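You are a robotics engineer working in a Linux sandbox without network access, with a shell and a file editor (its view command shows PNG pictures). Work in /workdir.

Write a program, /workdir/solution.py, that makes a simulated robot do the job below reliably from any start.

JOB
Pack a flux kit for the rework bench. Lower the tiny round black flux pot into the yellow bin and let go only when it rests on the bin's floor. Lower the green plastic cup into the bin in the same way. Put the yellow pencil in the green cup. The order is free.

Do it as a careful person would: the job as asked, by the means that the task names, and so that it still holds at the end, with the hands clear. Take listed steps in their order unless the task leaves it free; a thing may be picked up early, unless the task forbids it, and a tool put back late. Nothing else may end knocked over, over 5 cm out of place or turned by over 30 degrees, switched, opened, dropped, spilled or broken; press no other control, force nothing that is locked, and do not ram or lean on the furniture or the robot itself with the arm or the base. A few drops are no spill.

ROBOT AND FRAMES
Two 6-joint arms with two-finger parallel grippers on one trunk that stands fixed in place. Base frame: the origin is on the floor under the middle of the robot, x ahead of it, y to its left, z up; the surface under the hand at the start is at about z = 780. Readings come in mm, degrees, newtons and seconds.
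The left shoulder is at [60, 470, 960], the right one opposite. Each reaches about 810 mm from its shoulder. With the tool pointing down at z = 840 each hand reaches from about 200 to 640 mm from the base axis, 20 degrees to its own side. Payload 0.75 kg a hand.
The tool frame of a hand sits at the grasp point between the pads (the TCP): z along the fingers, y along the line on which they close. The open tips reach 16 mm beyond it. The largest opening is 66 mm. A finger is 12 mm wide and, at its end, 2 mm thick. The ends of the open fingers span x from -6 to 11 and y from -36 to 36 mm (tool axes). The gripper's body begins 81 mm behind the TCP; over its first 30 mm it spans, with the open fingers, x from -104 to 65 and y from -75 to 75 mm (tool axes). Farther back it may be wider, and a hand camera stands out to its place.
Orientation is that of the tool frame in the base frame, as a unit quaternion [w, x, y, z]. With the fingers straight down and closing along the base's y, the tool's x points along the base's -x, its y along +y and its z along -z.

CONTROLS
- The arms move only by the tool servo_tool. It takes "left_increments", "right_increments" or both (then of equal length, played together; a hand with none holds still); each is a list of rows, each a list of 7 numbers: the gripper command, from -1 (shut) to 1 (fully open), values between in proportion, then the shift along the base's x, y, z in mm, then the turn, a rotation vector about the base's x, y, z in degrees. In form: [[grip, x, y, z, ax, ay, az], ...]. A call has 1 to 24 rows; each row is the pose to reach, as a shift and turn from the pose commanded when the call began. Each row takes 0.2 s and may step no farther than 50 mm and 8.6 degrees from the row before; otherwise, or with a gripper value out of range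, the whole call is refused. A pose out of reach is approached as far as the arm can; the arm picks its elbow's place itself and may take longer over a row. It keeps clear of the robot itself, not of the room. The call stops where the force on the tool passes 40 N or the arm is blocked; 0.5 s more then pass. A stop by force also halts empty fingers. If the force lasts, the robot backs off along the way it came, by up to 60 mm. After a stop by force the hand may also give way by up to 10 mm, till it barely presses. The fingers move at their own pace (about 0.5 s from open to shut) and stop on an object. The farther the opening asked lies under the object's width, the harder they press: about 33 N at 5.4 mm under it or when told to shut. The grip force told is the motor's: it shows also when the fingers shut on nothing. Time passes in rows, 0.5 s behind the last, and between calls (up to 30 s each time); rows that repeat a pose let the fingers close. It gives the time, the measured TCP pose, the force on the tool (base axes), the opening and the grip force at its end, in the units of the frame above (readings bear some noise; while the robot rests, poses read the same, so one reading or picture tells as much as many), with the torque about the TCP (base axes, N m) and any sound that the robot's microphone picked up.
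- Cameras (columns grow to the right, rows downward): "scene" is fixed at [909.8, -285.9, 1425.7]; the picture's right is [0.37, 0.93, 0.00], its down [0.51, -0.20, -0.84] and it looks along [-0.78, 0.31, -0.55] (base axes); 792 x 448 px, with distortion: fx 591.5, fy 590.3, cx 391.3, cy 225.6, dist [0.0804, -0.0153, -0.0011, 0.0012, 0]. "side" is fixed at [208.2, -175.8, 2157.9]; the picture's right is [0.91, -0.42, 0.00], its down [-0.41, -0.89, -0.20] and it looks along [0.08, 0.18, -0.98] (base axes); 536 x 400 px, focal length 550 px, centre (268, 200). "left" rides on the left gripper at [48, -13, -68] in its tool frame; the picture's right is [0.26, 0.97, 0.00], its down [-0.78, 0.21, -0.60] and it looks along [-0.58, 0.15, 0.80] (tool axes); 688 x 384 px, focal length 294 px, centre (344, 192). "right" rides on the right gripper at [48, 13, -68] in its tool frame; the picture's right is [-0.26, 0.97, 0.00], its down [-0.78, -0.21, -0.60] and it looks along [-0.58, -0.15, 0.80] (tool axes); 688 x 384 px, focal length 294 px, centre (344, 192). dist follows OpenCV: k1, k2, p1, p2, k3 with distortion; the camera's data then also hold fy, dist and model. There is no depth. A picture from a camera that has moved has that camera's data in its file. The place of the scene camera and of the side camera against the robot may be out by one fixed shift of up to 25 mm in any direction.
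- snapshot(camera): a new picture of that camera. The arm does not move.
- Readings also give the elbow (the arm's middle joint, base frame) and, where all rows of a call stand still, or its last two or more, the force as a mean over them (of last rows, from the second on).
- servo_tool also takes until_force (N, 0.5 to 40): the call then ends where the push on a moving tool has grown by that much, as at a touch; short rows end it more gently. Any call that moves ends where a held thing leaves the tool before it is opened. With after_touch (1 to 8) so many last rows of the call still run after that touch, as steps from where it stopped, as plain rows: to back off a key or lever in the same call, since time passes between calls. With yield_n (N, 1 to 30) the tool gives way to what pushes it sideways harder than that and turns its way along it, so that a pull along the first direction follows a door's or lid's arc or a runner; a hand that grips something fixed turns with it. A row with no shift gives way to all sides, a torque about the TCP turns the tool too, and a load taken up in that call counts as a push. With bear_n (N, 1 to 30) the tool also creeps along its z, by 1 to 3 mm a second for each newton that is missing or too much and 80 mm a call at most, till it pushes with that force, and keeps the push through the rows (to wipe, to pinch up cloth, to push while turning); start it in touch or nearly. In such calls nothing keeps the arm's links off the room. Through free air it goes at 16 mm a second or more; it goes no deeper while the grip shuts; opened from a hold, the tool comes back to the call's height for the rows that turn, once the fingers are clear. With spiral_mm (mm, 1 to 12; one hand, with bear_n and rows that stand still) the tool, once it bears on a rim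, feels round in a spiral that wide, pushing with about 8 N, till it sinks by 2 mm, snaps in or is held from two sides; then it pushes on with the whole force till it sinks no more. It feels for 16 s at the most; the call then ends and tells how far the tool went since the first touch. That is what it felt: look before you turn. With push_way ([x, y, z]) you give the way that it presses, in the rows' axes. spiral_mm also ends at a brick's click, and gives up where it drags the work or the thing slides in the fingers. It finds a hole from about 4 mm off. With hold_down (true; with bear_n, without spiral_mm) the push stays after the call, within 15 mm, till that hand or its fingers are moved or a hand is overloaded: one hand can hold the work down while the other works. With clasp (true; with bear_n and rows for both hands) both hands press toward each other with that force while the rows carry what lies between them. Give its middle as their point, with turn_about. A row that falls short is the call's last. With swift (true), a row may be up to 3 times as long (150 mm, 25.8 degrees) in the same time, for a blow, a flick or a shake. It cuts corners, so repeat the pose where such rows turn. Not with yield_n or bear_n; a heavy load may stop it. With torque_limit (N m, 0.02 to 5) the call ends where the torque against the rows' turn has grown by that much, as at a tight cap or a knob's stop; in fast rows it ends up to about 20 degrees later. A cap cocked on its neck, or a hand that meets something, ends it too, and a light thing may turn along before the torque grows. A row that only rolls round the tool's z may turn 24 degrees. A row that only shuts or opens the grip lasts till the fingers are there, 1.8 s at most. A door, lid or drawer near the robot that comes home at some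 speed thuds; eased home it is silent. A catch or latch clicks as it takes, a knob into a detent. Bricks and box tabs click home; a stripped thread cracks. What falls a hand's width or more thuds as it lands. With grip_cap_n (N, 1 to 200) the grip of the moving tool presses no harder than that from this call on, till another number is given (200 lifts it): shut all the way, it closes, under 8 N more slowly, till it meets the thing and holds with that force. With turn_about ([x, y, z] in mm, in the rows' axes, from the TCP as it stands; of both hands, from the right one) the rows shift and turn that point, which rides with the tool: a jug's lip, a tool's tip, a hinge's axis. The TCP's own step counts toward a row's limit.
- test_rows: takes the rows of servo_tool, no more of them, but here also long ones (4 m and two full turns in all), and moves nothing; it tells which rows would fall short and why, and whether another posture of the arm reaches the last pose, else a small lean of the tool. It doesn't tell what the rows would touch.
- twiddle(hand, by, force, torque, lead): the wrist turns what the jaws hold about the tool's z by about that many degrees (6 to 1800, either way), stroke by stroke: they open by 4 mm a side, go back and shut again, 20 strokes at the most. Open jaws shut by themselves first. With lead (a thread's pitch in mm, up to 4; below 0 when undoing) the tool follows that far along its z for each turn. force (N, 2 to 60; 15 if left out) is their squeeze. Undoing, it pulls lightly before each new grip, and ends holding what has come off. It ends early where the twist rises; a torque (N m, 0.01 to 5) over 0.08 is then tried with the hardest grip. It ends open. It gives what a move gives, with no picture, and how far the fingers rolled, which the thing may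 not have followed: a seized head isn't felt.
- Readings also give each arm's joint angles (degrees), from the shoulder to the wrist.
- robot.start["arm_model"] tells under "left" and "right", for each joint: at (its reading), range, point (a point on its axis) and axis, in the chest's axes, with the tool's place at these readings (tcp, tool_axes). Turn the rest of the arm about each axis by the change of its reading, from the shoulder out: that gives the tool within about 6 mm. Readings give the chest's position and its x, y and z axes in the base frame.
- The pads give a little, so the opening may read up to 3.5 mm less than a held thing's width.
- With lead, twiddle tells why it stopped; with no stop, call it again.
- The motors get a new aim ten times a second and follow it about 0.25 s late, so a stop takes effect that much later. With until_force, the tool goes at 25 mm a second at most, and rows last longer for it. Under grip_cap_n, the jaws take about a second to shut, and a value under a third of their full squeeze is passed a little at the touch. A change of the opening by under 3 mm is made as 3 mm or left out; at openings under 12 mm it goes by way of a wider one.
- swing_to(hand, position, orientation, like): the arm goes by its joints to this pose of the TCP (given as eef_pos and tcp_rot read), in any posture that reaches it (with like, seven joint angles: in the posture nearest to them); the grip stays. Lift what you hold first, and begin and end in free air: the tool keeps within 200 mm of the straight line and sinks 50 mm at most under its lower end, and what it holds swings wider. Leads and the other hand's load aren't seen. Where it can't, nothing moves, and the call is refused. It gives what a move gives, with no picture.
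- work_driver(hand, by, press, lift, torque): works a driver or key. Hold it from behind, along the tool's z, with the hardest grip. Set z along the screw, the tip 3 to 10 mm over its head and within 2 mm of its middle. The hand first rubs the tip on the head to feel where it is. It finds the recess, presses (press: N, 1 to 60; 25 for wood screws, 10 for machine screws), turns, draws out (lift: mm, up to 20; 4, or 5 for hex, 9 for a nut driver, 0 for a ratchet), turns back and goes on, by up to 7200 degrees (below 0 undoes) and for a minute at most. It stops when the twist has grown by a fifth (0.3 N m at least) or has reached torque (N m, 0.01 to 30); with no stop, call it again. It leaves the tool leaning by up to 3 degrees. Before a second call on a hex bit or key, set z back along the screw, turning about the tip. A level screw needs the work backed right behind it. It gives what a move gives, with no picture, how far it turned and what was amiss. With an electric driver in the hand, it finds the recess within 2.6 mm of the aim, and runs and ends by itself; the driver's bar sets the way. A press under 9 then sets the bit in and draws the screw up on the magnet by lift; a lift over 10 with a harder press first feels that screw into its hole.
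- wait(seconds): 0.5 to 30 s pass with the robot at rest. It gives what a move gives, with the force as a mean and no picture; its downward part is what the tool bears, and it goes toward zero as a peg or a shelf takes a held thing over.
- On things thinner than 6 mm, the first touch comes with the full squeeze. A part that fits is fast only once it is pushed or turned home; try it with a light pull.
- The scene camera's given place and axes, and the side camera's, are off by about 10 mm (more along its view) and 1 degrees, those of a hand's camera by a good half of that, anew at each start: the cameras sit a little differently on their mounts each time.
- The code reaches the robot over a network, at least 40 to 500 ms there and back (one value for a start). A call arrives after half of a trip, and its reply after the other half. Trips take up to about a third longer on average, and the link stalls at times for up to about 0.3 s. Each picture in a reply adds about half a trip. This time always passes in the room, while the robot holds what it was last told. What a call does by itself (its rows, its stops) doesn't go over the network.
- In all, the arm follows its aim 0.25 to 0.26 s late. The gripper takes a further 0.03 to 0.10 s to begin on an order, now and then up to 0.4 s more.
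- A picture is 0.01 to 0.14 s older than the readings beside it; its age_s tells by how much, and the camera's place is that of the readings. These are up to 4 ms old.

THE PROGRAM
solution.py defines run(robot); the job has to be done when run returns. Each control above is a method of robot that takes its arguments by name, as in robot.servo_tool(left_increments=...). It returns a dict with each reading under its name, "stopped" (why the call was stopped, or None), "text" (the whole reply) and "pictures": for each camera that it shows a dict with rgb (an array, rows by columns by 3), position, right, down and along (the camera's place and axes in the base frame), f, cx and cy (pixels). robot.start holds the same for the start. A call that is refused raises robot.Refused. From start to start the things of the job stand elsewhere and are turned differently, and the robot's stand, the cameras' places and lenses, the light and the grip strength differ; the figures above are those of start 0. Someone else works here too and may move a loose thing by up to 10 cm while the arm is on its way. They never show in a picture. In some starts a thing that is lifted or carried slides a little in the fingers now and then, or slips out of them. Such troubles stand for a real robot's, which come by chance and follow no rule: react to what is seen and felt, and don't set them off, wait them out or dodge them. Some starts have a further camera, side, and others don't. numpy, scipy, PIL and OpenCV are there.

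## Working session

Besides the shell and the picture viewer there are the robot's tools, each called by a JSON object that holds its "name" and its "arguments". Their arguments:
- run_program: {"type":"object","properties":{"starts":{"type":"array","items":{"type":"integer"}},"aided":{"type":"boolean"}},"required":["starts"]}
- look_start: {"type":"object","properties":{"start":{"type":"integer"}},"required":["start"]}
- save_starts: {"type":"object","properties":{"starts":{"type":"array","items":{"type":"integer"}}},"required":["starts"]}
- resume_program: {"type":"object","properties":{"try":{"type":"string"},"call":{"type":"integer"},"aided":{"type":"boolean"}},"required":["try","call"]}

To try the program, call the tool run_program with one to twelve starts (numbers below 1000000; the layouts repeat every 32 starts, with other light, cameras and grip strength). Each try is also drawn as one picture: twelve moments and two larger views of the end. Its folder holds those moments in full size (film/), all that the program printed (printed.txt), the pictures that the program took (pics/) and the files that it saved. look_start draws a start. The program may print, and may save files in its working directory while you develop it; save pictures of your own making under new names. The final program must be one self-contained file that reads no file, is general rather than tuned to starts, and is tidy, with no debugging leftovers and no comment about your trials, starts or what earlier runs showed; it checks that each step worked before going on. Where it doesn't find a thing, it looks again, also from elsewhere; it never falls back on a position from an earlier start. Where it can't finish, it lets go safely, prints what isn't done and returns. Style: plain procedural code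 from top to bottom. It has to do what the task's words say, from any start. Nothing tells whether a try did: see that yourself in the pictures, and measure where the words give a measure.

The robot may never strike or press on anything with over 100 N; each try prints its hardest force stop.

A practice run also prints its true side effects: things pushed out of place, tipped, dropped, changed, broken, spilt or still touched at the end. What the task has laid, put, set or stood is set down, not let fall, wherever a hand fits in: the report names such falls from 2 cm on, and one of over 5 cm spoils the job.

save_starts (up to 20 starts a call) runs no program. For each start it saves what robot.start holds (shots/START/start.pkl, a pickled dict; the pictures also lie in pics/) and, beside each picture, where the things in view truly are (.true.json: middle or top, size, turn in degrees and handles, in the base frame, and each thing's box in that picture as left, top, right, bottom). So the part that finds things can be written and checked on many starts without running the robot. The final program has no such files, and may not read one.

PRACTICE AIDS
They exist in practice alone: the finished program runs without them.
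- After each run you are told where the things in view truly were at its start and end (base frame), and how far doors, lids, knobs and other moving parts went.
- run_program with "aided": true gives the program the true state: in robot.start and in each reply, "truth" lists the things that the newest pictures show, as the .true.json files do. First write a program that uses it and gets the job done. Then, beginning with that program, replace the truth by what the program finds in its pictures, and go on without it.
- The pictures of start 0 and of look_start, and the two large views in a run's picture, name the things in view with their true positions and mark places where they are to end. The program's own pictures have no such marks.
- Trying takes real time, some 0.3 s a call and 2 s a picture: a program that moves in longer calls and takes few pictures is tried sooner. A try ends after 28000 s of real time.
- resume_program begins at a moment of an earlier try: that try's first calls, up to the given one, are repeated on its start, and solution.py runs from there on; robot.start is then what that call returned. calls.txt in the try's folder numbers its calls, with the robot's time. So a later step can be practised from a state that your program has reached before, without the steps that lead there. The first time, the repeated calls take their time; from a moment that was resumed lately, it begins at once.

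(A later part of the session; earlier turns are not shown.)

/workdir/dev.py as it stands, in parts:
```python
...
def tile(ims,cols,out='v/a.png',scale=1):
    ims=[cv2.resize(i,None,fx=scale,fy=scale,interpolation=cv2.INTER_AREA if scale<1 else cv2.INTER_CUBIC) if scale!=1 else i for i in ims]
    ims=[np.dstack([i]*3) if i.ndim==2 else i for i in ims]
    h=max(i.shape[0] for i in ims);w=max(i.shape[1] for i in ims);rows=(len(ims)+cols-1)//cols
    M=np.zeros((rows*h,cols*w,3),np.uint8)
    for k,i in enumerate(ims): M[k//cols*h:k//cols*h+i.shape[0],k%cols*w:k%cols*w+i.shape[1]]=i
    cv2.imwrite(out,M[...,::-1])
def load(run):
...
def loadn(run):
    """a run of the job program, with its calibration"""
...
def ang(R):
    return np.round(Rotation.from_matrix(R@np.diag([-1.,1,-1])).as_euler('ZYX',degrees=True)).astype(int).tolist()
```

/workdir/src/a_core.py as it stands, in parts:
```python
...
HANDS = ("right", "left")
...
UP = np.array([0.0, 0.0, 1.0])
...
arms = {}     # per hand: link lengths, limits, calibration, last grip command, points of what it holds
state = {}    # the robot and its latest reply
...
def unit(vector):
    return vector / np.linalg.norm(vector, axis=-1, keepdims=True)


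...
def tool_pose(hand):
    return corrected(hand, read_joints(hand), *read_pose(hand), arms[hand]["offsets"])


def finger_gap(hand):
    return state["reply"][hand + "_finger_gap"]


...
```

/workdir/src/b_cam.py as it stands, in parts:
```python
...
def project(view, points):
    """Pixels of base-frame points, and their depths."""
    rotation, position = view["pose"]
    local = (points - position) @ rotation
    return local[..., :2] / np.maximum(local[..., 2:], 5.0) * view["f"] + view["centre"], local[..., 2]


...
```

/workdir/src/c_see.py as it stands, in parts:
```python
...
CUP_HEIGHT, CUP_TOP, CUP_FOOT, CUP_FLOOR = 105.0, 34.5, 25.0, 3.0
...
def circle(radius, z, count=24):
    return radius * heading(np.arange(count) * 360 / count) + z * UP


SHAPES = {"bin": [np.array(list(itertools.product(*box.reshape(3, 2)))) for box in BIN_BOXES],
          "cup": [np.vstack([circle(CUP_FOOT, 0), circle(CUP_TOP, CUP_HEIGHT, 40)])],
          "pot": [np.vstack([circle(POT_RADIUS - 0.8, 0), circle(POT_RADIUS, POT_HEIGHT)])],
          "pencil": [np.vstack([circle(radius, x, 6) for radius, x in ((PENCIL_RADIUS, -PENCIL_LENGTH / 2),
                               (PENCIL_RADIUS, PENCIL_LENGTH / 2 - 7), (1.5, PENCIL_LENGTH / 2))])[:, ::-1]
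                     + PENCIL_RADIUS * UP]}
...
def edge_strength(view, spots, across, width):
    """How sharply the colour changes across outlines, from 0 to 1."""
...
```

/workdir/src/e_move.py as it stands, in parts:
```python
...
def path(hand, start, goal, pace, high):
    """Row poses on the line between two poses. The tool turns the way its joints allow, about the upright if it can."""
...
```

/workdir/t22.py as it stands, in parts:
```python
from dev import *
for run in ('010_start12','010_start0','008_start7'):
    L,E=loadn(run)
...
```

```bash
cd /workdir && cat > ev.py <<'E'
# notable true events of aided runs: things that move while not held, or slide in the hand; failed steps
from dev import *
def events(run):
    L=pickle.load(open(run+'/log.pkl','rb'));E=pickle.load(open(run+'/end.pkl','rb'))
    arms.update(E['arms']);last={};out=[];prev=None;N=E['notes']
    def where(k):
        return '/'.join(n['f'] for n in N if n['c0']<=k<n.get('c1',1e9) and n['f'] not in('glide',))
    for n in N:
        if n['f']=='calibrate': out.append((0,f"calib {n['r']}")) if n['r']<400 else 0
        elif n['f']=='bin_has_moved':
            if n.get('r'): out.append((n['c0'],f"bin_has_moved {n['debug']}"))
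        elif 'c1' not in n: out.append((n['c0'],'UNFINISHED '+n['f']))
        elif (n['r'] is False or n['r'] is np.False_ or (n['r'] is None and n['f'] in('fit_edges','approach','locate'))) and n['f'] not in('glide','pack_pencil','pack_cup','pack_pot','give_up'):
            out.append((n['c0'],f"FAIL {where(n['c0'])} {n['f']} {[a for a in n['a'] if isinstance(a,str)]} {np.round(np.hstack(n['debug']),2) if n['debug'] and n['f'] in('fit_edges','pencil_in_cup') else ''}"))
        if n['f']=='lower' and n.get('r') and n['a'][3]<20:
            e=n['pose'][1]-n['a'][2]-UP*n['a'][3]
            if np.hypot(*e[:2])>3.5 or abs(e[2])>4.5: out.append((n['c1']-1,f"{where(n['c0'])} h={n['a'][3]} err {e.round(1)}"))
    for k,(name,kw,d) in enumerate(L):
        if isinstance(d,str): out.append((k,d[:150]));continue
        if 'left_eef_pos' not in d: continue
        state['reply']=d
        if d.get('stopped'): out.append((k,f"{where(k)} STOP {d['stopped'][:110]}"))
        snd=[l for l in d.get('text','').split('\n') if 'sound' in l or 'heard' in l]
        if snd: out.append((k,f"{snd}"))
        T=d.get('truth') or [];T=T['things'] if isinstance(T,dict) else T
        for t in T:
            nm=t['name'].split()[-1]
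            if t['name'] not in('parts bin','flux pot','plastic cup','pencil','glue box'): continue
            c=np.array(t['centre']);rel={h:(c-tool_pose(h)[1])@tool_pose(h)[0] for h in HANDS}
            held=[h for h in HANDS if np.linalg.norm(rel[h])<90 and finger_gap(h)<23 and nm not in('bin','box') and (nm=='pot')==(finger_gap(h)>15.5)]
            if nm in last:
                c0,rel0,held0,t0,k0,R0=last[nm]
                if held and held0:
                    h=held[0];turned=np.degrees(Rotation.from_matrix(tool_pose(h)[0]@R0[h].T).magnitude())
                    if np.linalg.norm(rel[h]-rel0[h])>4+0.25*turned or abs(t['tilt']-t0['tilt'])>8+turned and not(nm=='pencil' and 'cup' in where(k)): out.append((k,f"{where(k)}: {nm} in hand {rel0[h].round()}->{rel[h].round()} tilt {t0['tilt']}->{t['tilt']} gap {finger_gap(h)}"))
                elif nm=='pencil' and c[2]>815 and ('pack_cup' in where(k) or np.linalg.norm(c-c0)<19): pass
                elif np.linalg.norm(c-c0)>(9 if nm=='cup' and 'let_go' in where(k) else 2.5) or abs(c[2]-c0[2])>3.5 or abs(t['tilt']-t0['tilt'])>8 and nm!='pencil':
                    out.append((k,f"{where(k)}: {nm} {c0.astype(int).tolist()}->{c.astype(int).tolist()} yaw {t0['yaw']:.0f}->{t['yaw']:.0f} tilt {t0['tilt']}->{t['tilt']}"+(f' (last seen {k0})' if k-k0>2 else '')))
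            last[nm]=(c,rel,held,t,k,{h:tool_pose(h)[0] for h in HANDS})
    return [f'  {k} {s}' for k,s in sorted(out,key=lambda x:x[0])]
for r in sys.argv[1:]:
    for run in sorted(glob.glob('/workdir/runs/'+r)):
        print('\n'.join([run.split('/')[-1]]+events(run)))
E
python ev.py '011_*'
```

```text
011_start1
  157 pack_pencil/take/rise: pencil in hand [-14.  -4.  40.]->[-14.  -3.  40.] tilt 2->30 gap 5.6
  171 pack_pencil/lower: cup in hand [-32.  -3.  81.]->[-29.  -3.  68.] tilt 0->0 gap 5.6
  172 pack_pencil/lower: cup in hand [-29.  -3.  68.]->[-26.  -2.  55.] tilt 0->0 gap 5.6
  173 pack_pencil/lower: cup in hand [-26.  -2.  55.]->[-22.  -3.  48.] tilt 0->0 gap 5.6
  174 pack_pencil/lower: cup in hand [-22.  -3.  48.]->[-23.  -3.  42.] tilt 0->0 gap 5.6
  176 pack_pencil/let_go/set_gap: pencil in hand [-16.  -2.  40.]->[-12.  -1.  48.] tilt 72->74 gap 15.5
  204 pack_cup/take/set_gap: cup in hand [ 30. -21.  36.]->[ 30. -25.  34.] tilt 1->5 gap 6.2
  204 pack_cup/take/set_gap: pencil in hand [ 38. -21.  47.]->[ 40. -27.  42.] tilt 66->77 gap 6.2
  205 pack_cup/take/rise: cup in hand [ 30. -25.  34.]->[ 21. -25.  50.] tilt 5->15 gap 4.0
  205 pack_cup/take/rise: pencil in hand [ 40. -27.  42.]->[ 26. -28.  61.] tilt 77->45 gap 4.0
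  206 pack_cup/take/look: pencil in hand [ 26. -28.  61.]->[ 25. -23.  62.] tilt 45->50 gap 4.0
  235 pack_cup/set_in_bin/set_down/let_go/set_gap: cup [404, -161, 842]->[416, -153, 841] yaw 124->150 tilt 18->10
  236 pack_cup/set_in_bin/set_down/let_go/rise: cup [416, -153, 841]->[421, -155, 837] yaw 150->153 tilt 10->0
011_start11
  132 FAIL pack_pencil/move_pencil/check_bin/look move_pencil [] 
  168 pack_pencil/move_pencil/set_down/lower: pencil in hand [-3.  0. 14.]->[-3.  1. 15.] tilt 1->30 gap 5.4
  183 pack_pencil/move_pencil/set_down/let_go/set_gap: pencil in hand [-3.  0. 15.]->[-3. -2. 14.] tilt 30->0 gap 15.1
  236 pack_pencil/lower: cup in hand [-29.  -3.  83.]->[-25.  -3.  69.] tilt 0->0 gap 5.4
  237 pack_pencil/lower: cup in hand [-25.  -3.  69.]->[-22.  -2.  56.] tilt 0->0 gap 5.4
  238 pack_pencil/lower: cup in hand [-22.  -2.  56.]->[-19.  -2.  50.] tilt 0->0 gap 5.4
  239 pack_pencil/lower: cup in hand [-19.  -2.  50.]->[-17.  -2.  44.] tilt 0->0 gap 5.4
  240 pack_pencil/lower: cup in hand [-17.  -2.  44.]->[-17.  -3.  40.] tilt 0->0 gap 5.4
  241 pack_pencil/let_go/set_gap: pencil in hand [-14.  -3.  44.]->[-18.  -1.  52.] tilt 69->62 gap 15.4
  269 pack_cup/take/set_gap: cup in hand [ 14. -26.  47.]->[  9. -31.  45.] tilt 0->5 gap 2.5
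  269 pack_cup/take/set_gap: pencil in hand [ 19. -28.  59.]->[ 13. -33.  58.] tilt 62->58 gap 2.5
011_start13
  83 pack_pot/take/set_gap: pot [307, -377, 789]->[305, -379, 789] yaw 42->41 tilt 0->1
  172 pack_pencil/lower: cup in hand [-34.   3.  82.]->[-31.   2.  67.] tilt 0->0 gap 5.9
  173 pack_pencil/lower: cup in hand [-31.   2.  67.]->[-28.   2.  55.] tilt 0->0 gap 5.9
  174 pack_pencil/lower: cup in hand [-28.   2.  55.]->[-25.   2.  48.] tilt 0->0 gap 5.9
  175 pack_pencil/lower: cup in hand [-25.   2.  48.]->[-24.   2.  42.] tilt 0->0 gap 5.9
  176 pack_pencil/lower: cup in hand [-24.   2.  42.]->[-23.   3.  37.] tilt 0->0 gap 5.9
  177 pack_pencil/let_go/set_gap: pencil in hand [-19.   1.  40.]->[-26.   4.  50.] tilt 66->54 gap 15.2
  205 pack_cup/take/set_gap: cup [312, 181, 833]->[308, 179, 834] yaw 136->136 tilt 0->4
011_start14
  176 pack_pencil/lower: cup in hand [-32.   3.  81.]->[-29.   0.  70.] tilt 0->0 gap 6.2
  177 pack_pencil/lower: cup in hand [-29.   0.  70.]->[-24.   3.  57.] tilt 0->0 gap 6.2
  178 pack_pencil/lower: cup in hand [-24.   3.  57.]->[-22.   1.  48.] tilt 0->0 gap 6.2
  179 pack_pencil/lower: cup in hand [-22.   1.  48.]->[-21.   2.  43.] tilt 0->0 gap 6.2
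  181 pack_pencil/let_go/set_gap: pencil in hand [-19.   2.  42.]->[-21.   5.  51.] tilt 66->54 gap 15.2
011_start15
  133 FAIL pack_pencil/move_pencil/check_bin/look move_pencil [] 
  244 pack_pencil/lower: cup in hand [-33.  -6.  82.]->[-30.  -3.  69.] tilt 0->0 gap 6.1
  245 pack_pencil/lower: cup in hand [-30.  -3.  69.]->[-25.  -6.  56.] tilt 0->0 gap 6.1
  246 pack_pencil/lower: cup in hand [-25.  -6.  56.]->[-24.  -5.  49.] tilt 0->0 gap 6.1
  247 pack_pencil/lower: cup in hand [-24.  -5.  49.]->[-21.  -4.  42.] tilt 0->0 gap 6.1
  249 pack_pencil/let_go/set_gap: pencil in hand [-20.  -5.  41.]->[-25.  -6.  52.] tilt 66->76 gap 15.0
011_start2
  171 pack_pencil/lower: cup in hand [-37.   3.  82.]->[-33.   1.  68.] tilt 0->0 gap 6.1
  172 pack_pencil/lower: cup in hand [-33.   1.  68.]->[-29.  -0.  57.] tilt 0->0 gap 6.1
  173 pack_pencil/lower: cup in hand [-29.  -0.  57.]->[-27.   1.  49.] tilt 0->0 gap 6.1
  174 pack_pencil/lower: cup in hand [-27.   1.  49.]->[-24.   0.  44.] tilt 0->0 gap 6.1
  175 pack_pencil/lower: cup in hand [-24.   0.  44.]->[-24.  -1.  40.] tilt 0->0 gap 6.1
  176 pack_pencil/let_go/set_gap: pencil in hand [-21.   1.  44.]->[-27.  -1.  52.] tilt 70->55 gap 15.1
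  205 pack_cup/take/set_gap: pencil in hand [ 30. -22.  52.]->[ 34. -29.  48.] tilt 54->99 gap 4.0
011_start3
  114 pack_pot/set_in_bin/set_down/let_go/rise: pot [444, -137, 793]->[443, -140, 793] yaw 9->10 tilt 0->0
  172 pack_pencil/lower: cup in hand [-28.  -2.  83.]->[-25.  -1.  71.] tilt 0->0 gap 5.9
  173 pack_pencil/lower: cup in hand [-25.  -1.  71.]->[-21.  -1.  57.] tilt 0->0 gap 5.9
  174 pack_pencil/lower: cup in hand [-21.  -1.  57.]->[-19.  -2.  50.] tilt 0->0 gap 5.9
  175 pack_pencil/lower: cup in hand [-19.  -2.  50.]->[-17.  -2.  44.] tilt 0->0 gap 5.9
  176 pack_pencil/lower: cup in hand [-17.  -2.  44.]->[-16.  -4.  38.] tilt 0->0 gap 5.9
  177 pack_pencil/let_go/set_gap: pencil in hand [-9. -1. 34.]->[-5.  1. 48.] tilt 67->66 gap 14.9
  205 pack_cup/take/set_gap: cup [438, 100, 833]->[434, 99, 834] yaw 49->47 tilt 0->3
011_start4
  170 pack_pencil/lower: cup in hand [-41.  -2.  67.]->[-36.  -2.  56.] tilt 0->0 gap 6.4
  171 pack_pencil/lower: cup in hand [-36.  -2.  56.]->[-32.  -1.  49.] tilt 0->0 gap 6.4
  172 pack_pencil/lower: cup in hand [-32.  -1.  49.]->[-29.  -4.  45.] tilt 0->0 gap 6.4
  173 pack_pencil/lower: cup in hand [-29.  -4.  45.]->[-27.  -3.  40.] tilt 0->0 gap 6.4
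  174 pack_pencil/let_go/set_gap: pencil in hand [-21.  -2.  42.]->[-18.  -4.  51.] tilt 70->71 gap 15.4
  199 pack_cup/take/set_gap: cup [404, 150, 833]->[402, 153, 834] yaw -63->-61 tilt 0->2
  200 pack_cup/take/set_gap: cup in hand [31. 25. 36.]->[30. 30. 34.] tilt 2->8 gap 5.5
  200 pack_cup/take/set_gap: pencil in hand [46. 30. 34.]->[36. 26. 46.] tilt 71->132 gap 5.5
  242 pack_cup/set_in_bin/set_down/let_go/rise: cup [501, -33, 841]->[511, -37, 837] yaw 6->0 tilt 11->0
011_start6
  130 FAIL pack_pencil/move_pencil/check_bin/look move_pencil [] 
  184 pack_pencil/move_pencil/set_down/let_go/rise: pencil [370, 313, 784]->[366, 317, 784] yaw -140->-141 tilt 0->60
  236 pack_pencil/lower: cup in hand [-37.  -5.  70.]->[-32.  -6.  56.] tilt 0->0 gap 6.0
  237 pack_pencil/lower: cup in hand [-32.  -6.  56.]->[-29.  -6.  49.] tilt 0->0 gap 6.0
  238 pack_pencil/lower: cup in hand [-29.  -6.  49.]->[-25.  -6.  43.] tilt 0->0 gap 6.0
  240 pack_pencil/let_go/set_gap: pencil in hand [-14.  -4.  41.]->[-9. -7. 52.] tilt 85->99 gap 15.0
011_start7
  117 pack_pot/set_in_bin/set_down/let_go/rise: pot [435, -104, 793]->[434, -107, 793] yaw 65->67 tilt 0->0
  134 FAIL pack_pencil/take/set_gap take ['left', 'pencil'] 
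  135 FAIL pack_pencil/take/approach/travel approach ['left', 'pencil'] 
  143 pack_pencil/take/approach/look: pencil [470, 269, 784]->[479, 366, 784] yaw -128->-125 tilt 0->0
  145 FAIL pack_pencil/give_up/let_go/rise fit_edges ['pencil', 'view30'] [ 0.16 -0.96  9.7   4.6   0.    0.  ]
  195 pack_pencil/lower: cup in hand [-38.   1.  81.]->[-34.   0.  70.] tilt 0->0 gap 6.0
  196 pack_pencil/lower: cup in hand [-34.   0.  70.]->[-28.  -0.  57.] tilt 0->0 gap 6.0
  197 pack_pencil/lower: cup in hand [-28.  -0.  57.]->[-27.   0.  50.] tilt 0->0 gap 6.0
  198 pack_pencil/lower: cup in hand [-27.   0.  50.]->[-26.  -1.  43.] tilt 0->0 gap 6.0
  200 pack_pencil/let_go/set_gap: pencil in hand [-12.   1.  34.]->[-10.   0.  51.] tilt 70->72 gap 15.0
  229 pack_cup/take/set_gap: cup [358, 148, 833]->[355, 147, 834] yaw -63->-65 tilt 0->2
  230 pack_cup/take/set_gap: pencil in hand [ 26. -39.  45.]->[ 27. -21.  44.] tilt 74->112 gap 5.8
011_start8
  133 FAIL pack_pencil/move_pencil/check_bin/look move_pencil [] 
  135 FAIL pack_pencil/move_pencil/take/set_gap take ['left', 'pencil'] 
  136 FAIL pack_pencil/move_pencil/take/approach/travel approach ['left', 'pencil'] 
  145 pack_pencil/move_pencil/take/approach/lower: pencil [480, 226, 784]->[479, 222, 784] yaw -36->-36 tilt 0->0
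  146 pack_pencil/move_pencil/take/approach/lower: pencil [479, 222, 784]->[476, 165, 784] yaw -36->-44 tilt 0->0
  149 FAIL pack_pencil/move_pencil/give_up/let_go/rise fit_edges ['pencil', 'view31'] [ 0.1 -0.8 -9.9 -6.8  0.   0. ]
  159 FAIL pack_pencil/move_pencil/check_bin/look move_pencil [] 
  252 pack_pencil/take/set_gap: pencil in hand [-14.  -1.  40.]->[-13.   4.  39.] tilt 0->2 gap 5.9
  268 pack_pencil/lower: cup in hand [-35.  -1.  81.]->[-30.  -1.  69.] tilt 0->0 gap 5.9
  269 pack_pencil/lower: cup in hand [-30.  -1.  69.]->[-26.  -1.  55.] tilt 0->0 gap 5.9
  270 pack_pencil/lower: cup in hand [-26.  -1.  55.]->[-25.  -0.  48.] tilt 0->0 gap 5.9
  271 pack_pencil/lower: cup in hand [-25.  -0.  48.]->[-24.  -1.  43.] tilt 0->0 gap 5.9
  272 pack_pencil/lower: cup in hand [-24.  -1.  43.]->[-22.  -0.  38.] tilt 0->0 gap 5.9
  273 pack_pencil/let_go/set_gap: pencil in hand [-20.  -0.  41.]->[-25.  -0.  49.] tilt 66->55 gap 15.2
  301 pack_cup/take/set_gap: cup [370, 156, 833]->[367, 154, 833] yaw 65->60 tilt 0->1
011_start9
  82 pack_pot/take/set_gap: pot [335, -321, 789]->[333, -323, 789] yaw -13->-12 tilt 0->0
  168 pack_pencil/lower: cup in hand [-34.   1.  82.]->[-29.   0.  70.] tilt 0->0 gap 6.3
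  169 pack_pencil/lower: cup in hand [-29.   0.  70.]->[-26.   1.  57.] tilt 0->0 gap 6.3
  170 pack_pencil/lower: cup in hand [-26.   1.  57.]->[-24.   0.  50.] tilt 0->0 gap 6.3
  171 pack_pencil/lower: cup in hand [-24.   0.  50.]->[-21.   1.  44.] tilt 0->0 gap 6.3
  173 pack_pencil/let_go/set_gap: pencil in hand [-13.  -1.  44.]->[-22.   1.  53.] tilt 70->62 gap 15.3
  199 pack_cup/take/set_gap: cup [464, 248, 833]->[466, 250, 833] yaw 65->64 tilt 0->1
  200 pack_cup/take/set_gap: cup in hand [ 34. -24.  37.]->[ 31. -30.  34.] tilt 1->8 gap 5.6
  200 pack_cup/take/set_gap: pencil in hand [ 43. -23.  47.]->[ 40. -29.  43.] tilt 61->61 gap 5.6
```

```bash
cd /workdir && sed -i "s/held=\[h for h in HANDS if np.linalg.norm(rel\[h\])<90 and finger_gap(h)<23 and/held=[h for h in HANDS if np.linalg.norm(rel[h])<90 and finger_gap(h)<23 and not(nm=='cup' and 'pack_pencil' in where(k)) and not(nm=='pencil' and c[2]>815 and ('pack_cup' in where(k) or 'let_go' in where(k))) and/; s/or abs(t\['tilt'\]-t0\['tilt'\])>8+turned and not(nm=='pencil' and 'cup' in where(k))/or abs(t['tilt']-t0['tilt'])>8+turned and nm!='pencil'/; s/'pack_pot','give_up')/'pack_pot','give_up','move_pencil','take','approach')/" ev.py && cat > t23.py <<'E'
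from dev import *
for run,nm,k0,k1 in [('011_start7','pencil',139,145),('011_start8','pencil',141,149),('010_start5','pencil',129,137),('008_start5','plastic cup',0,999),('008_start10','flux pot',60,85)]:
    L=pickle.load(open('/workdir/runs/'+run+'/log.pkl','rb'));E=pickle.load(open('/workdir/runs/'+run+'/end.pkl','rb'));arms.update(E['arms'])
    print(run);rows=[]
    for k,(name,kw,d) in enumerate(L):
        if isinstance(d,str) or 'left_eef_pos' not in d or not k0<=k<=k1: continue
        state['reply']=d;T=d.get('truth') or [];T=T['things'] if isinstance(T,dict) else T
        c=[t for t in T if t['name']==nm]
        if c:
            c=np.array(c[0]['centre']);h=min(HANDS,key=lambda h:np.linalg.norm(tool_pose(h)[1]-c))
            rows.append((k,name,d['time'],c,(tool_pose(h)[1]-c).round(),round(np.linalg.norm(tool_pose(h)[1]-c)),finger_gap(h)))
    i=next(i for i,r in enumerate(rows) if np.linalg.norm(r[3]-rows[0][3])>2)
    for r in rows[max(i-2,0):i+2]: print('  ',*r)
E
python t23.py; python tl.py 011_start1 200 240 -g -d | cut -c1-150
```

```text
011_start7
   141 servo_tool 232.5 [470. 269. 784.] [22. 34. 74.] 84 34.0
   142 servo_tool 233.4 [470. 269. 784.] [21. 34. 65.] 76 34.0
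   143 wait 234.5 [479. 366. 784.] [ 12. -63.  64.] 91 34.0
   145 servo_tool 236.9 [479. 366. 784.] [ 12. -64. 161.] 174 34.0
011_start8
   142 servo_tool 243.7 [480. 226. 784.] [-4. -2. 63.] 63 34.0
   143 wait 244.8 [480. 226. 784.] [-4. -2. 62.] 62 34.0
   145 servo_tool 246.0 [479. 222. 784.] [-3.  1. 56.] 56 34.0
   146 servo_tool 247.2 [476. 165. 784.] [ 1. 58. 40.] 71 34.0
010_start5
   131 servo_tool 213.3 [256. 325. 784.] [ 31. -32.  90.] 100 34.0
   132 servo_tool 214.3 [256. 325. 784.] [ 32. -33.  69.] 83 34.0
   133 servo_tool 215.1 [256. 321. 784.] [ 32. -30.  60.] 75 34.0
   134 wait 216.2 [268. 257. 784.] [20. 35. 60.] 72 34.0
008_start5
   164 servo_tool 252.4 [350.  90. 833.] [ -8. -13. 139.] 140 0.0
   165 servo_tool 253.6 [350.  90. 833.] [ -5. -14. 118.] 119 0.0
   166 servo_tool 254.8 [331. 138. 833.] [ 12. -62.  94.] 113 0.0
   167 wait 255.9 [331. 138. 833.] [ 12. -62.  92.] 112 0.0
008_start10
   67 servo_tool 131.7 [ 254. -275.  789.] [ 3. -4. 94.] 94 45.9
   68 servo_tool 132.7 [ 254. -275.  789.] [ 4. -3. 74.] 74 45.9
   69 servo_tool 133.8 [ 256. -327.  789.] [ 2. 49. 59.] 76 45.9
   70 wait 134.9 [ 257. -355.  789.] [-0. 77. 58.] 97 45.9
   200 glide to [366, 115, 891] err [0.4, 1.0, 1.6] rot [0.2, 0.2, -0.1] F [0, 3, 6] 
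   201 glide to [366, 115, 885] err [0.4, 0.4, -0.0] rot [0.4, -0.1, 0.1] F [1, 5, 5] 
   202 glide to [366, 115, 881] err [0.4, -1.5, -2.9] rot [-0.5, -0.0, 0.0] F [-4, -11, 3] 
  203 set_gap [14] gap 13.9 at [367.0, 113.1, 877.8] 
  204 set_gap [0] gap 6.2 at [365.9, 113.5, 877.1] 
  205 rise at [367, 115, 1034] [55, -38, -7] 
   205 glide to [366, 114, 1049] err [0.7, 1.3, -15.3] rot [-1.1, 0.4, 0.1] F [-9, -19, -8] 
  206 look view40 gap 4.0
 208 set_in_bin ['right', 'fn'] -> True 
  208 travel at [400, -124, 1037] [-9, -41, -9] 
   208 rise at [366, 114, 1036] [55, -38, -7] 
   208 glide to [399, -128, 1037] err [0.8, 4.4, -0.3] rot [-2.0, -0.5, 0.4] F [10, 19, 1] 
  209 check_bin ['right'] -> True 
   209 look view41 gap 66.0
   211 bin_has_moved ['view41'] -> False [5047.49, 5075.24]
  211 set_down ['right'] -> True 
   211 look view42 gap 4.0
   213 lower h=18 err [-1.8, -0.4, 0.4] rot [-0.0, -0.1, 0.5] F [2, 2, 5] ->True
    213 glide to [399, -128, 1010] err [-0.3, -0.7, 1.4] rot [-0.5, -0.2, -0.1] F [9, 19, 1] 
    214 glide to [399, -128, 985] err [-0.7, -1.3, 8.2] rot [1.2, -0.6, -0.0] F [4, 11, 3] 
    215 glide to [399, -128, 965] err [0.3, -0.8, 9.7] rot [1.4, -0.6, -0.2] F [0, 2, 5] 
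    216 glide to [399, -128, 945] err [0.4, -1.6, 0.4] rot [0.1, -0.0, -0.4] F [2, 2, 5] 
    217 glide to [399, -128, 930] err [0.9, -0.7, 0.2] rot [-0.3, 0.0, -0.3] F [2, 2, 6] 
    218 glide to [399, -128, 915] err [0.5, 0.4, -0.5] rot [-0.0, 0.2, -0.0] F [2, 2, 6] 
    219 glide to [399, -128, 903] err [-1.8, -0.4, 0.4] rot [-0.0, -0.1, 0.5] F [2, 2, 5] 
   220 touch_down 13 steps at [397.6, -126.8, 889.6] F [-3, -2, 6] ->True
   233 look view43 gap 4.0
   235 let_go ['right'] -> None 
    235 set_gap [24.0] gap 23.9 at [397.6, -126.8, 889.6] 
    236 rise at [398, -126, 973] [-9, -40, -7] 
     236 glide to [398, -127, 973] err [-1.2, -2.1, -24.9] rot [-2.4, 1.6, -0.6] F [-1, 0, -9] 
     237 glide to [398, -127, 973] err [-0.0, 0.4, 0.4] rot [-0.2, 0.1, 0.2] F [1, 3, -8] 
    238 set_gap [66.0] gap 65.7 at [398.2, -125.5, 975.1] 
 239 locate ['cup'] -> view44 
  239 look_at ['cup'] -> view44 
   239 travel at [370, -165, 960] [165, 13, 2] 
    239 rise at [398, -126, 975] [-9, -40, -7] 
    239 glide to [368, -167, 972] err [1.5, 1.6, -11.6] rot [-1.2, 2.1, -0.0] F [12, 15, 0] 
```

```bash
cd /workdir && cat > t24.py <<'E'
from dev import *
ims=[]
for run in ('011_start1','011_start4','011_start9','011_start11','011_start13','010_start12'):
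    L,E=loadn(run)
    n=[n for n in E['notes'] if n['f']=='take' and n['a'][1]=='cup'][0]
    vs=[v for v in views if v['call']>=n['c1']-2 and 1<v['gap']<9][:3]
    for v in vs:
        im=np.uint8(255*(v['rgb']/255.)**0.55);R,p=v['tool']
        for q in project(v,p+n['load']@R.T)[0]: cv2.circle(im,tuple(int(x) for x in q),2,(255,0,0),-1)
        cv2.putText(im,f"{run} {v['call']} tilt {v['truth'].get('plastic cup',{}).get('tilt')}",(5,20),0,0.7,(255,255,255),2)
        ims.append(im)
tile(ims,3,scale=0.7)
E
python t24.py
```

```text
(no output)
```

View /workdir/v/a.png

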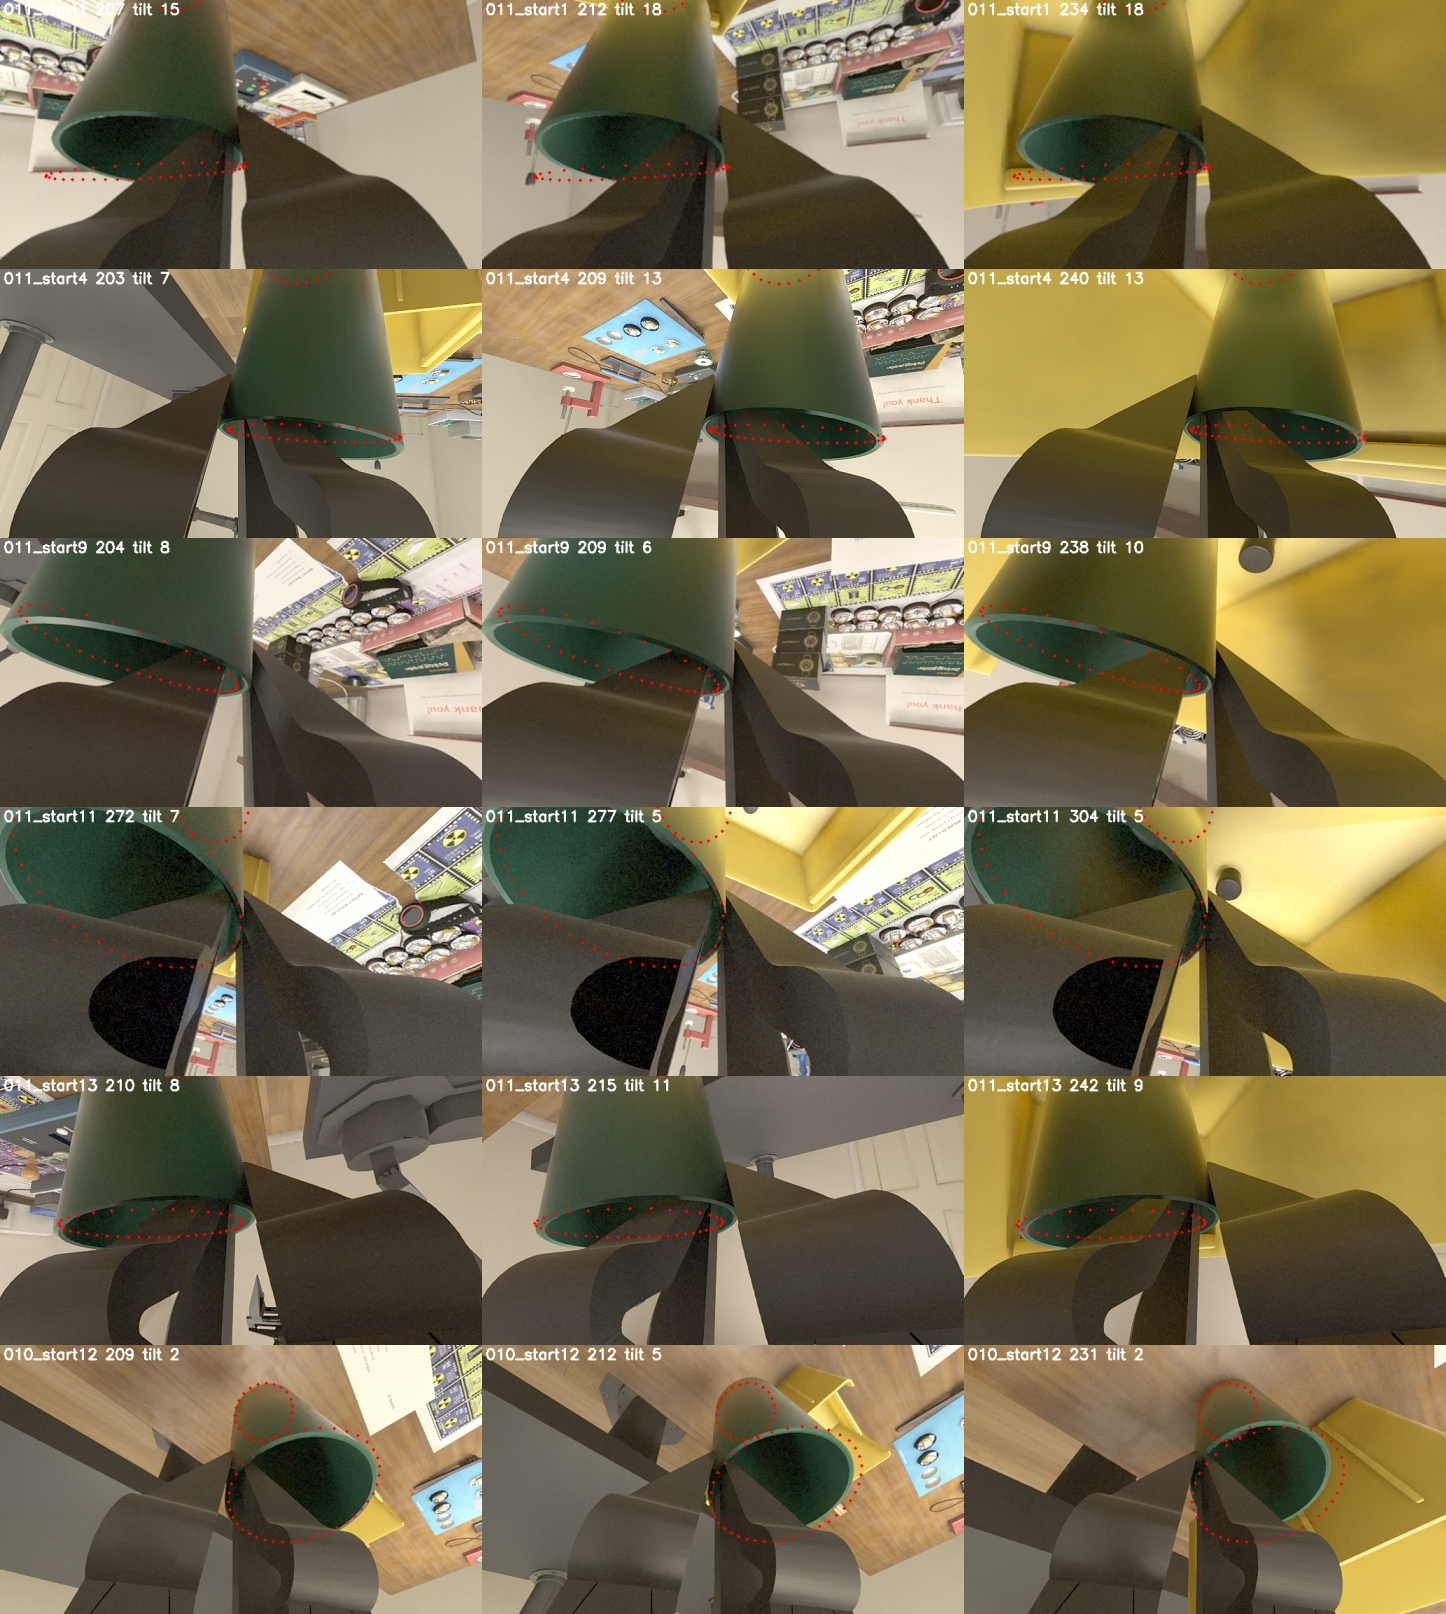

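```bash
cd /workdir && cat > t25.py <<'E'
from dev import *
def along_outline(view, points, order):
    pixels = project(view, points)[0]
    spots, across = [], []
    for a, b in zip(order, np.roll(order, 1)):
        side = pixels[b] - pixels[a]
        shares = (np.arange(count := int(min(np.linalg.norm(side), 600) / 5) + 1)[:, None] + 0.5) / count
        spots.append(points[a] + shares * (points[b] - points[a]))
        across.append(np.tile(unit(side[::-1] * [1, -1]), (count, 1)))
    return np.vstack(spots), np.vstack(across)
def hull(view,points): return cv2.convexHull(project(view, points)[0].astype(np.float32), returnPoints=False).ravel()
def fit_held(view, frame):
    """frame: cup frame in base (rotation, foot) with y along closing"""
    rotation, foot = frame
    pivot = (view["tool"][1] - foot) @ rotation
    prior = np.array([4, 10, 5, 1.5, 5.0])
    random = np.random.default_rng(0)
    def moved(points, x):
        turns = Rotation.from_rotvec(x[:, :2] @ np.eye(3)[:2], degrees=True).as_matrix()
        return ((points - pivot) @ np.swapaxes(turns, 1, 2) + pivot + x[:, None, 2:])
    mean, spread = np.zeros(5), np.diag(prior ** 2)
    for width in (12, 10, 8, 6, 5, 4, 3, 3):
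        shape = moved(SHAPES["cup"][0], mean[None])[0] @ rotation.T + foot
        a, b = along_outline(view, shape, hull(view, shape)), along_outline(view, shape, np.arange(24, 64))
        spots, across = np.vstack([a[0], b[0]]), np.vstack([a[1], b[1]])
        spots = ((spots - foot) @ rotation - pivot - mean[2:]) @ Rotation.from_rotvec(np.r_[mean[:2], 0], degrees=True).as_matrix() + pivot
        x = random.multivariate_normal(mean, spread, 800)
        score = edge_strength(view, moved(spots, x) @ rotation.T + foot, across, width) - PW * ((x / prior) ** 2).sum(1)
        best = x[np.argsort(score)[-40:]]
        mean, spread = best.mean(0), 1.5 * np.cov(best.T)
    return mean, score.max(), moved(SHAPES["cup"][0], mean[None])[0] @ rotation.T + foot
PW=0.005
ims=[]
for run in sorted(glob.glob('/workdir/runs/01[01]_*')):
    L,E=loadn(run)
    for n in [n for n in E['notes'] if n['f']=='take' and n['a'][1]=='cup'][:2]:
        vs=[v for v in views if v['call']>=n['c1']-2 and 1<v['gap']<9][:3]
        s=run.split('/')[-1]+' '+str(ang(n['a'][2])[1:])
        for v in vs:
            R,p=v['tool'];pts=p+n['load']@R.T
            foot=pts[:24].mean(0);z=unit(pts[24:].mean(0)-foot);x=unit(np.cross(R[:,1],z));F=np.c_[x,np.cross(z,x),z]
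            t0=time.time();m,sc,shape=fit_held(v,(F,foot));t0=time.time()-t0
            ax=unit(shape[24:].mean(0)-shape[:24].mean(0))
            s+=f" | {m.round().astype(int)} {sc:.2f} tilt {np.degrees(np.arccos(ax[2])):.0f}/{v['truth'].get('plastic cup',{}).get('tilt')}"
            if v is vs[0]:
                im=np.uint8(255*(v['rgb']/255.)**0.55)
                for q in project(v,shape)[0]: cv2.circle(im,tuple(int(x) for x in q),2,(255,0,0),-1)
                cv2.putText(im,run.split('/')[-1],(5,20),0,0.7,(255,255,255),2);ims.append(im)
        print(s,f'{t0:.1f}s')
tile(ims,4,scale=0.55)
E
python t25.py
```

```text
010_start0 [-30, -6] | [-8  0 -1  2  0] 0.75 tilt 10/11 | [-8 -4 -1  2  0] 0.81 tilt 7/8 | [-7 -5  0  2  0] 0.86 tilt 8/9 1.7s
010_start10 [-15, -5] | [-2  0  3  0 -1] 0.75 tilt 3/4 | [0 0 1 1 0] 0.77 tilt 2/5 | [-1 -3  0  1  0] 0.81 tilt 3/6 0.9s
010_start12 [0, 5] | [0 2 2 0 1] 0.88 tilt 2/2 | [ 0  4  1  0 -3] 0.87 tilt 5/5 | [ 0  3  1  0 -7] 0.85 tilt 3/2 0.8s
010_start12 [-15, -5] | [-2  2  2  0 -3] 0.76 tilt 3/3 | [-3 -3  2  1 -5] 0.68 tilt 5/8 | [-1 -4  0  1 -2] 0.82 tilt 4/7 1.1s
010_start5 [-30, -6] | [-1  3  1  0 -1] 0.67 tilt 4/3 | [-2  3 -1  0  1] 0.74 tilt 1/2 | [-2  2 -1  0 -1] 0.81 tilt 2/3 1.0s
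011_start1 [-40, -7] | [  1 -12   0   1  -6] 0.83 tilt 11/15 | [  0 -15  -1   1  -6] 0.87 tilt 16/18 | [ -2 -14   0   1  -6] 0.85 tilt 15/18 1.1s
011_start11 [-15, -5] | [-1 -3  3  1  5] 0.79 tilt 3/7 | [-2 -2  1  1  3] 0.81 tilt 4/5 | [-2 -4  0  2  4] 0.82 tilt 6/5 1.2s
011_start13 [-40, -7] | [-1  5 -2  3  0] 0.65 tilt 5/8 | [ 1  3 -2  2 -1] 0.67 tilt 2/11 | [-1  2  0  2 -4] 0.71 tilt 2/9 1.4s
011_start14 [-15, 5] | [ 0  3  1 -1  1] 0.80 tilt 3/1 | [ 1  3  1 -2 -1] 0.80 tilt 5/3 | [ 0  2  0 -1  0] 0.83 tilt 2/1 1.1s
011_start15 [-30, -6] | [-2  3  0  2 -2] 0.82 tilt 4/3 | [-2  2  0  1 -1] 0.85 tilt 3/5 | [-2 -2  1  1  0] 0.80 tilt 2/4 1.4s
011_start2 [-30, -6] | [-1  1 -5  2  1] 0.78 tilt 1/4 | [-1  0 -5  2  1] 0.82 tilt 2/5 | [-3 -1 -4  0 -1] 0.78 tilt 4/5 1.1s
011_start3 [-40, -7] | [-1  2 -3  4 -4] 0.72 tilt 3/5 | [ 4  5 -2  2  3] 0.72 tilt 6/6 | [ 0 -2 -3  1 -4] 0.79 tilt 2/5 1.6s
011_start4 [-40, 7] | [ 2  4 -2 -2  3] 0.80 tilt 3/7 | [ 4 -6 -1 -2 -1] 0.79 tilt 8/13 | [ 8 -7  1 -2 -4] 0.76 tilt 11/13 1.4s
011_start6 [-30, -6] | [-3  4  2  3 -3] 0.71 tilt 6/4 | [-2  2  1  2  1] 0.77 tilt 2/2 | [-2  1  1  2  0] 0.79 tilt 3/5 1.6s
011_start7 [-40, -7] | [ 1  3 -2  1  3] 0.76 tilt 3/4 | [ 0  3 -3  1  3] 0.80 tilt 1/7 | [-3  0 -2  1 -2] 0.79 tilt 4/6 1.8s
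011_start8 [-40, -7] | [ 2  6 -1  3  4] 0.75 tilt 6/4 | [3 6 0 3 4] 0.74 tilt 5/5 | [4 3 1 0 2] 0.74 tilt 5/5 1.5s
011_start9 [-40, -7] | [-7 -2 -6  3  0] 0.77 tilt 7/8 | [-5 -2 -5  2  2] 0.71 tilt 3/6 | [-7 -4 -6  3  0] 0.86 tilt 8/10 1.7s
```

View /workdir/v/a.png

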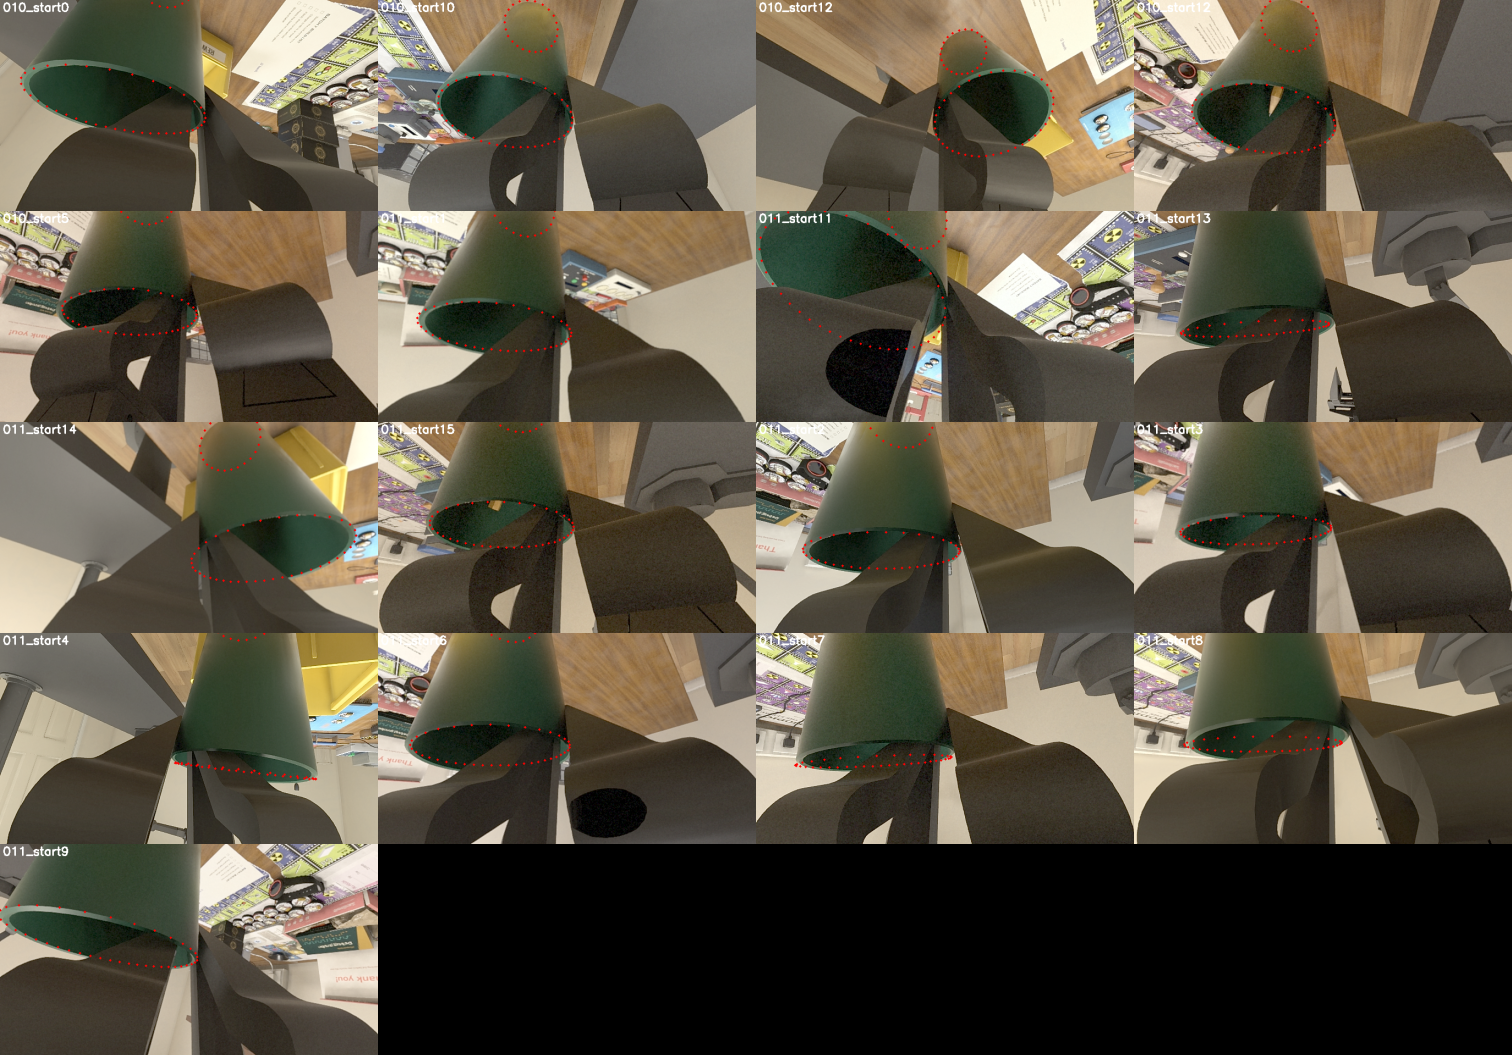

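```bash
cd /workdir && cat > t25.py <<'E'
from dev import *
import os
def along_outline(view, points, order):
    pixels = project(view, points)[0]
    spots, across = [], []
    for a, b in zip(order, np.roll(order, 1)):
        side = pixels[b] - pixels[a]
        shares = (np.arange(count := int(min(np.linalg.norm(side), 600) / 5) + 1)[:, None] + 0.5) / count
        spots.append(points[a] + shares * (points[b] - points[a]))
        across.append(np.tile(unit(side[::-1] * [1, -1]), (count, 1)))
    return np.vstack(spots), np.vstack(across)
def hull(view,points): return cv2.convexHull(project(view, points)[0].astype(np.float32), returnPoints=False).ravel()
def fit_held(view, frame,seed,widths,WALL,PW,grow):
    rotation, foot = frame
    pivot = (view["tool"][1] - foot) @ rotation
    prior = np.array([4, 10, 5, 1.5, 5.0])
    random = np.random.default_rng(seed)
    def moved(points, x):
        turns = Rotation.from_rotvec(x[:, :2] @ np.eye(3)[:2], degrees=True).as_matrix()
        return ((points - pivot) @ np.swapaxes(turns, 1, 2) + pivot + x[:, None, 2:])
    mean, spread = np.zeros(5), np.diag(prior ** 2)
    S=np.vstack([circle(CUP_FOOT+grow,0),circle(CUP_TOP+grow,CUP_HEIGHT,40),circle(CUP_TOP+grow-WALL,CUP_HEIGHT,40)])
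    for width in widths:
        shape = moved(S, mean[None])[0] @ rotation.T + foot
        parts=[along_outline(view, shape, o) for o in (hull(view, shape), np.arange(24, 64), np.arange(64,104))[:3 if WALL else 2]]
        spots, across = (np.vstack(x) for x in zip(*parts))
        spots = ((spots - foot) @ rotation - pivot - mean[2:]) @ Rotation.from_rotvec(np.r_[mean[:2], 0], degrees=True).as_matrix() + pivot
        x = random.multivariate_normal(mean, spread, 500)
        score = edge_strength(view, moved(spots, x) @ rotation.T + foot, across, width) - PW * ((x / prior) ** 2).sum(1)
        best = x[np.argsort(score)[-25:]]
        mean, spread = best.mean(0), 1.6 * np.cov(best.T)
    return score.max(),mean, moved(SHAPES["cup"][0], mean[None])[0] @ rotation.T + foot
if not os.path.exists('held.pkl'):
  D=[]
  for run in sorted(glob.glob('/workdir/runs/01[01]_*')):
    L,E=loadn(run)
    for n in [n for n in E['notes'] if n['f']=='take' and n['a'][1]=='cup'][:2]:
        for v in [v for v in views if v['call']>=n['c1']-2 and 1<v['gap']<9][:2]:
            R,p=v['tool'];pts=p+n['load']@R.T
            foot=pts[:24].mean(0);z=unit(pts[24:].mean(0)-foot);x=unit(np.cross(R[:,1],z));F=np.c_[x,np.cross(z,x),z]
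            D.append((run[-11:],v,(F,foot),v['truth'].get('plastic cup',{}).get('tilt')))
  pickle.dump(D,open('held.pkl','wb'))
D=pickle.load(open('held.pkl','rb'))
print('true',' '.join('%2d'%d[3] for d in D))
for cfg in eval(sys.argv[1]):
    out=[];sc=[];t0=time.time()
    for name,v,F,t in D:
        s,m,shape=max((fit_held(v,F,k,*cfg) for k in range(2)),key=lambda r:r[0])
        out.append(np.degrees(np.arccos(unit(shape[24:].mean(0)-shape[:24].mean(0))[2])));sc.append(s)
    e=np.array(out)-[d[3] for d in D]
    print('    ',' '.join('%2.0f'%o for o in out),cfg,'rms %.1f score %.2f/%.2f'%(np.sqrt((e**2).mean()),np.mean(sc),min(sc)),'%.1fs'%((time.time()-t0)/len(D)),flush=True)
E
python t25.py "[((10,8,6,5,4,3,2,2),2.2,0.003,0)]"; (python t25.py "[((10,8,6,5,4,3,2,2),2.2,0.003,0.6),((6,5,4,3,3,2,2,2),2.5,0.002,0.3)]" | tail -2) & python t25.py "[((10,8,6,5,4,3,2,2),0,0.002,0.6),((10,8,6,5,4,3,2,2),3,0.003,1)]" | tail -2; wait
```

```text
true 11  8  4  5  2  5  3  8  3  2 15 18  7  5  8 11  1  3  3  5  4  5  5  6  7 13  4  2  4  7  4  5  8  6
     10  7  2  4  2  5  3  7  6  2 13 16  9  6  3  6  2  4  2  4  2  3  0  8  3 10  4  1  2  1  7  2 22  8 ((10, 8, 6, 5, 4, 3, 2, 2), 2.2, 0.003, 0) rms 3.5 score 0.73/0.55 2.8s
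     10  7  1  2  2  6  4  5  6  1 12 16  4  5  3  6  3  5  4  4  2  2  2  5  5  9  4  2  2  1  3  1  7  5 ((10, 8, 6, 5, 4, 3, 2, 2), 0, 0.002, 0.6) rms 2.5 score 0.76/0.64 1.6s
     10  7  2  4  2  5  3  7  3  1 14 17 17  3  3  6  2  3  2  4  4  3  2  4  2 10  4  0  2  1  6  2  7  6 ((10, 8, 6, 5, 4, 3, 2, 2), 3, 0.003, 1) rms 2.8 score 0.72/0.61 2.1s
     10  7  2  4  2  5  3  7  6  2 13 16  8  4  3  6  2  4  2  3  2  3  1  6  2 11  4  2  2  1  3  1 26  6 ((10, 8, 6, 5, 4, 3, 2, 2), 2.2, 0.003, 0.6) rms 4.0 score 0.73/0.56 2.2s
     10  7  2  4  2  5  3  7  3  2  6 16 15  6  3  6  2  3  2  5  3  4  4  4  2  9  4  3  2  1  3  1 21  9 ((6, 5, 4, 3, 3, 2, 2, 2), 2.5, 0.002, 0.3) rms 3.8 score 0.76/0.60 2.1s
```

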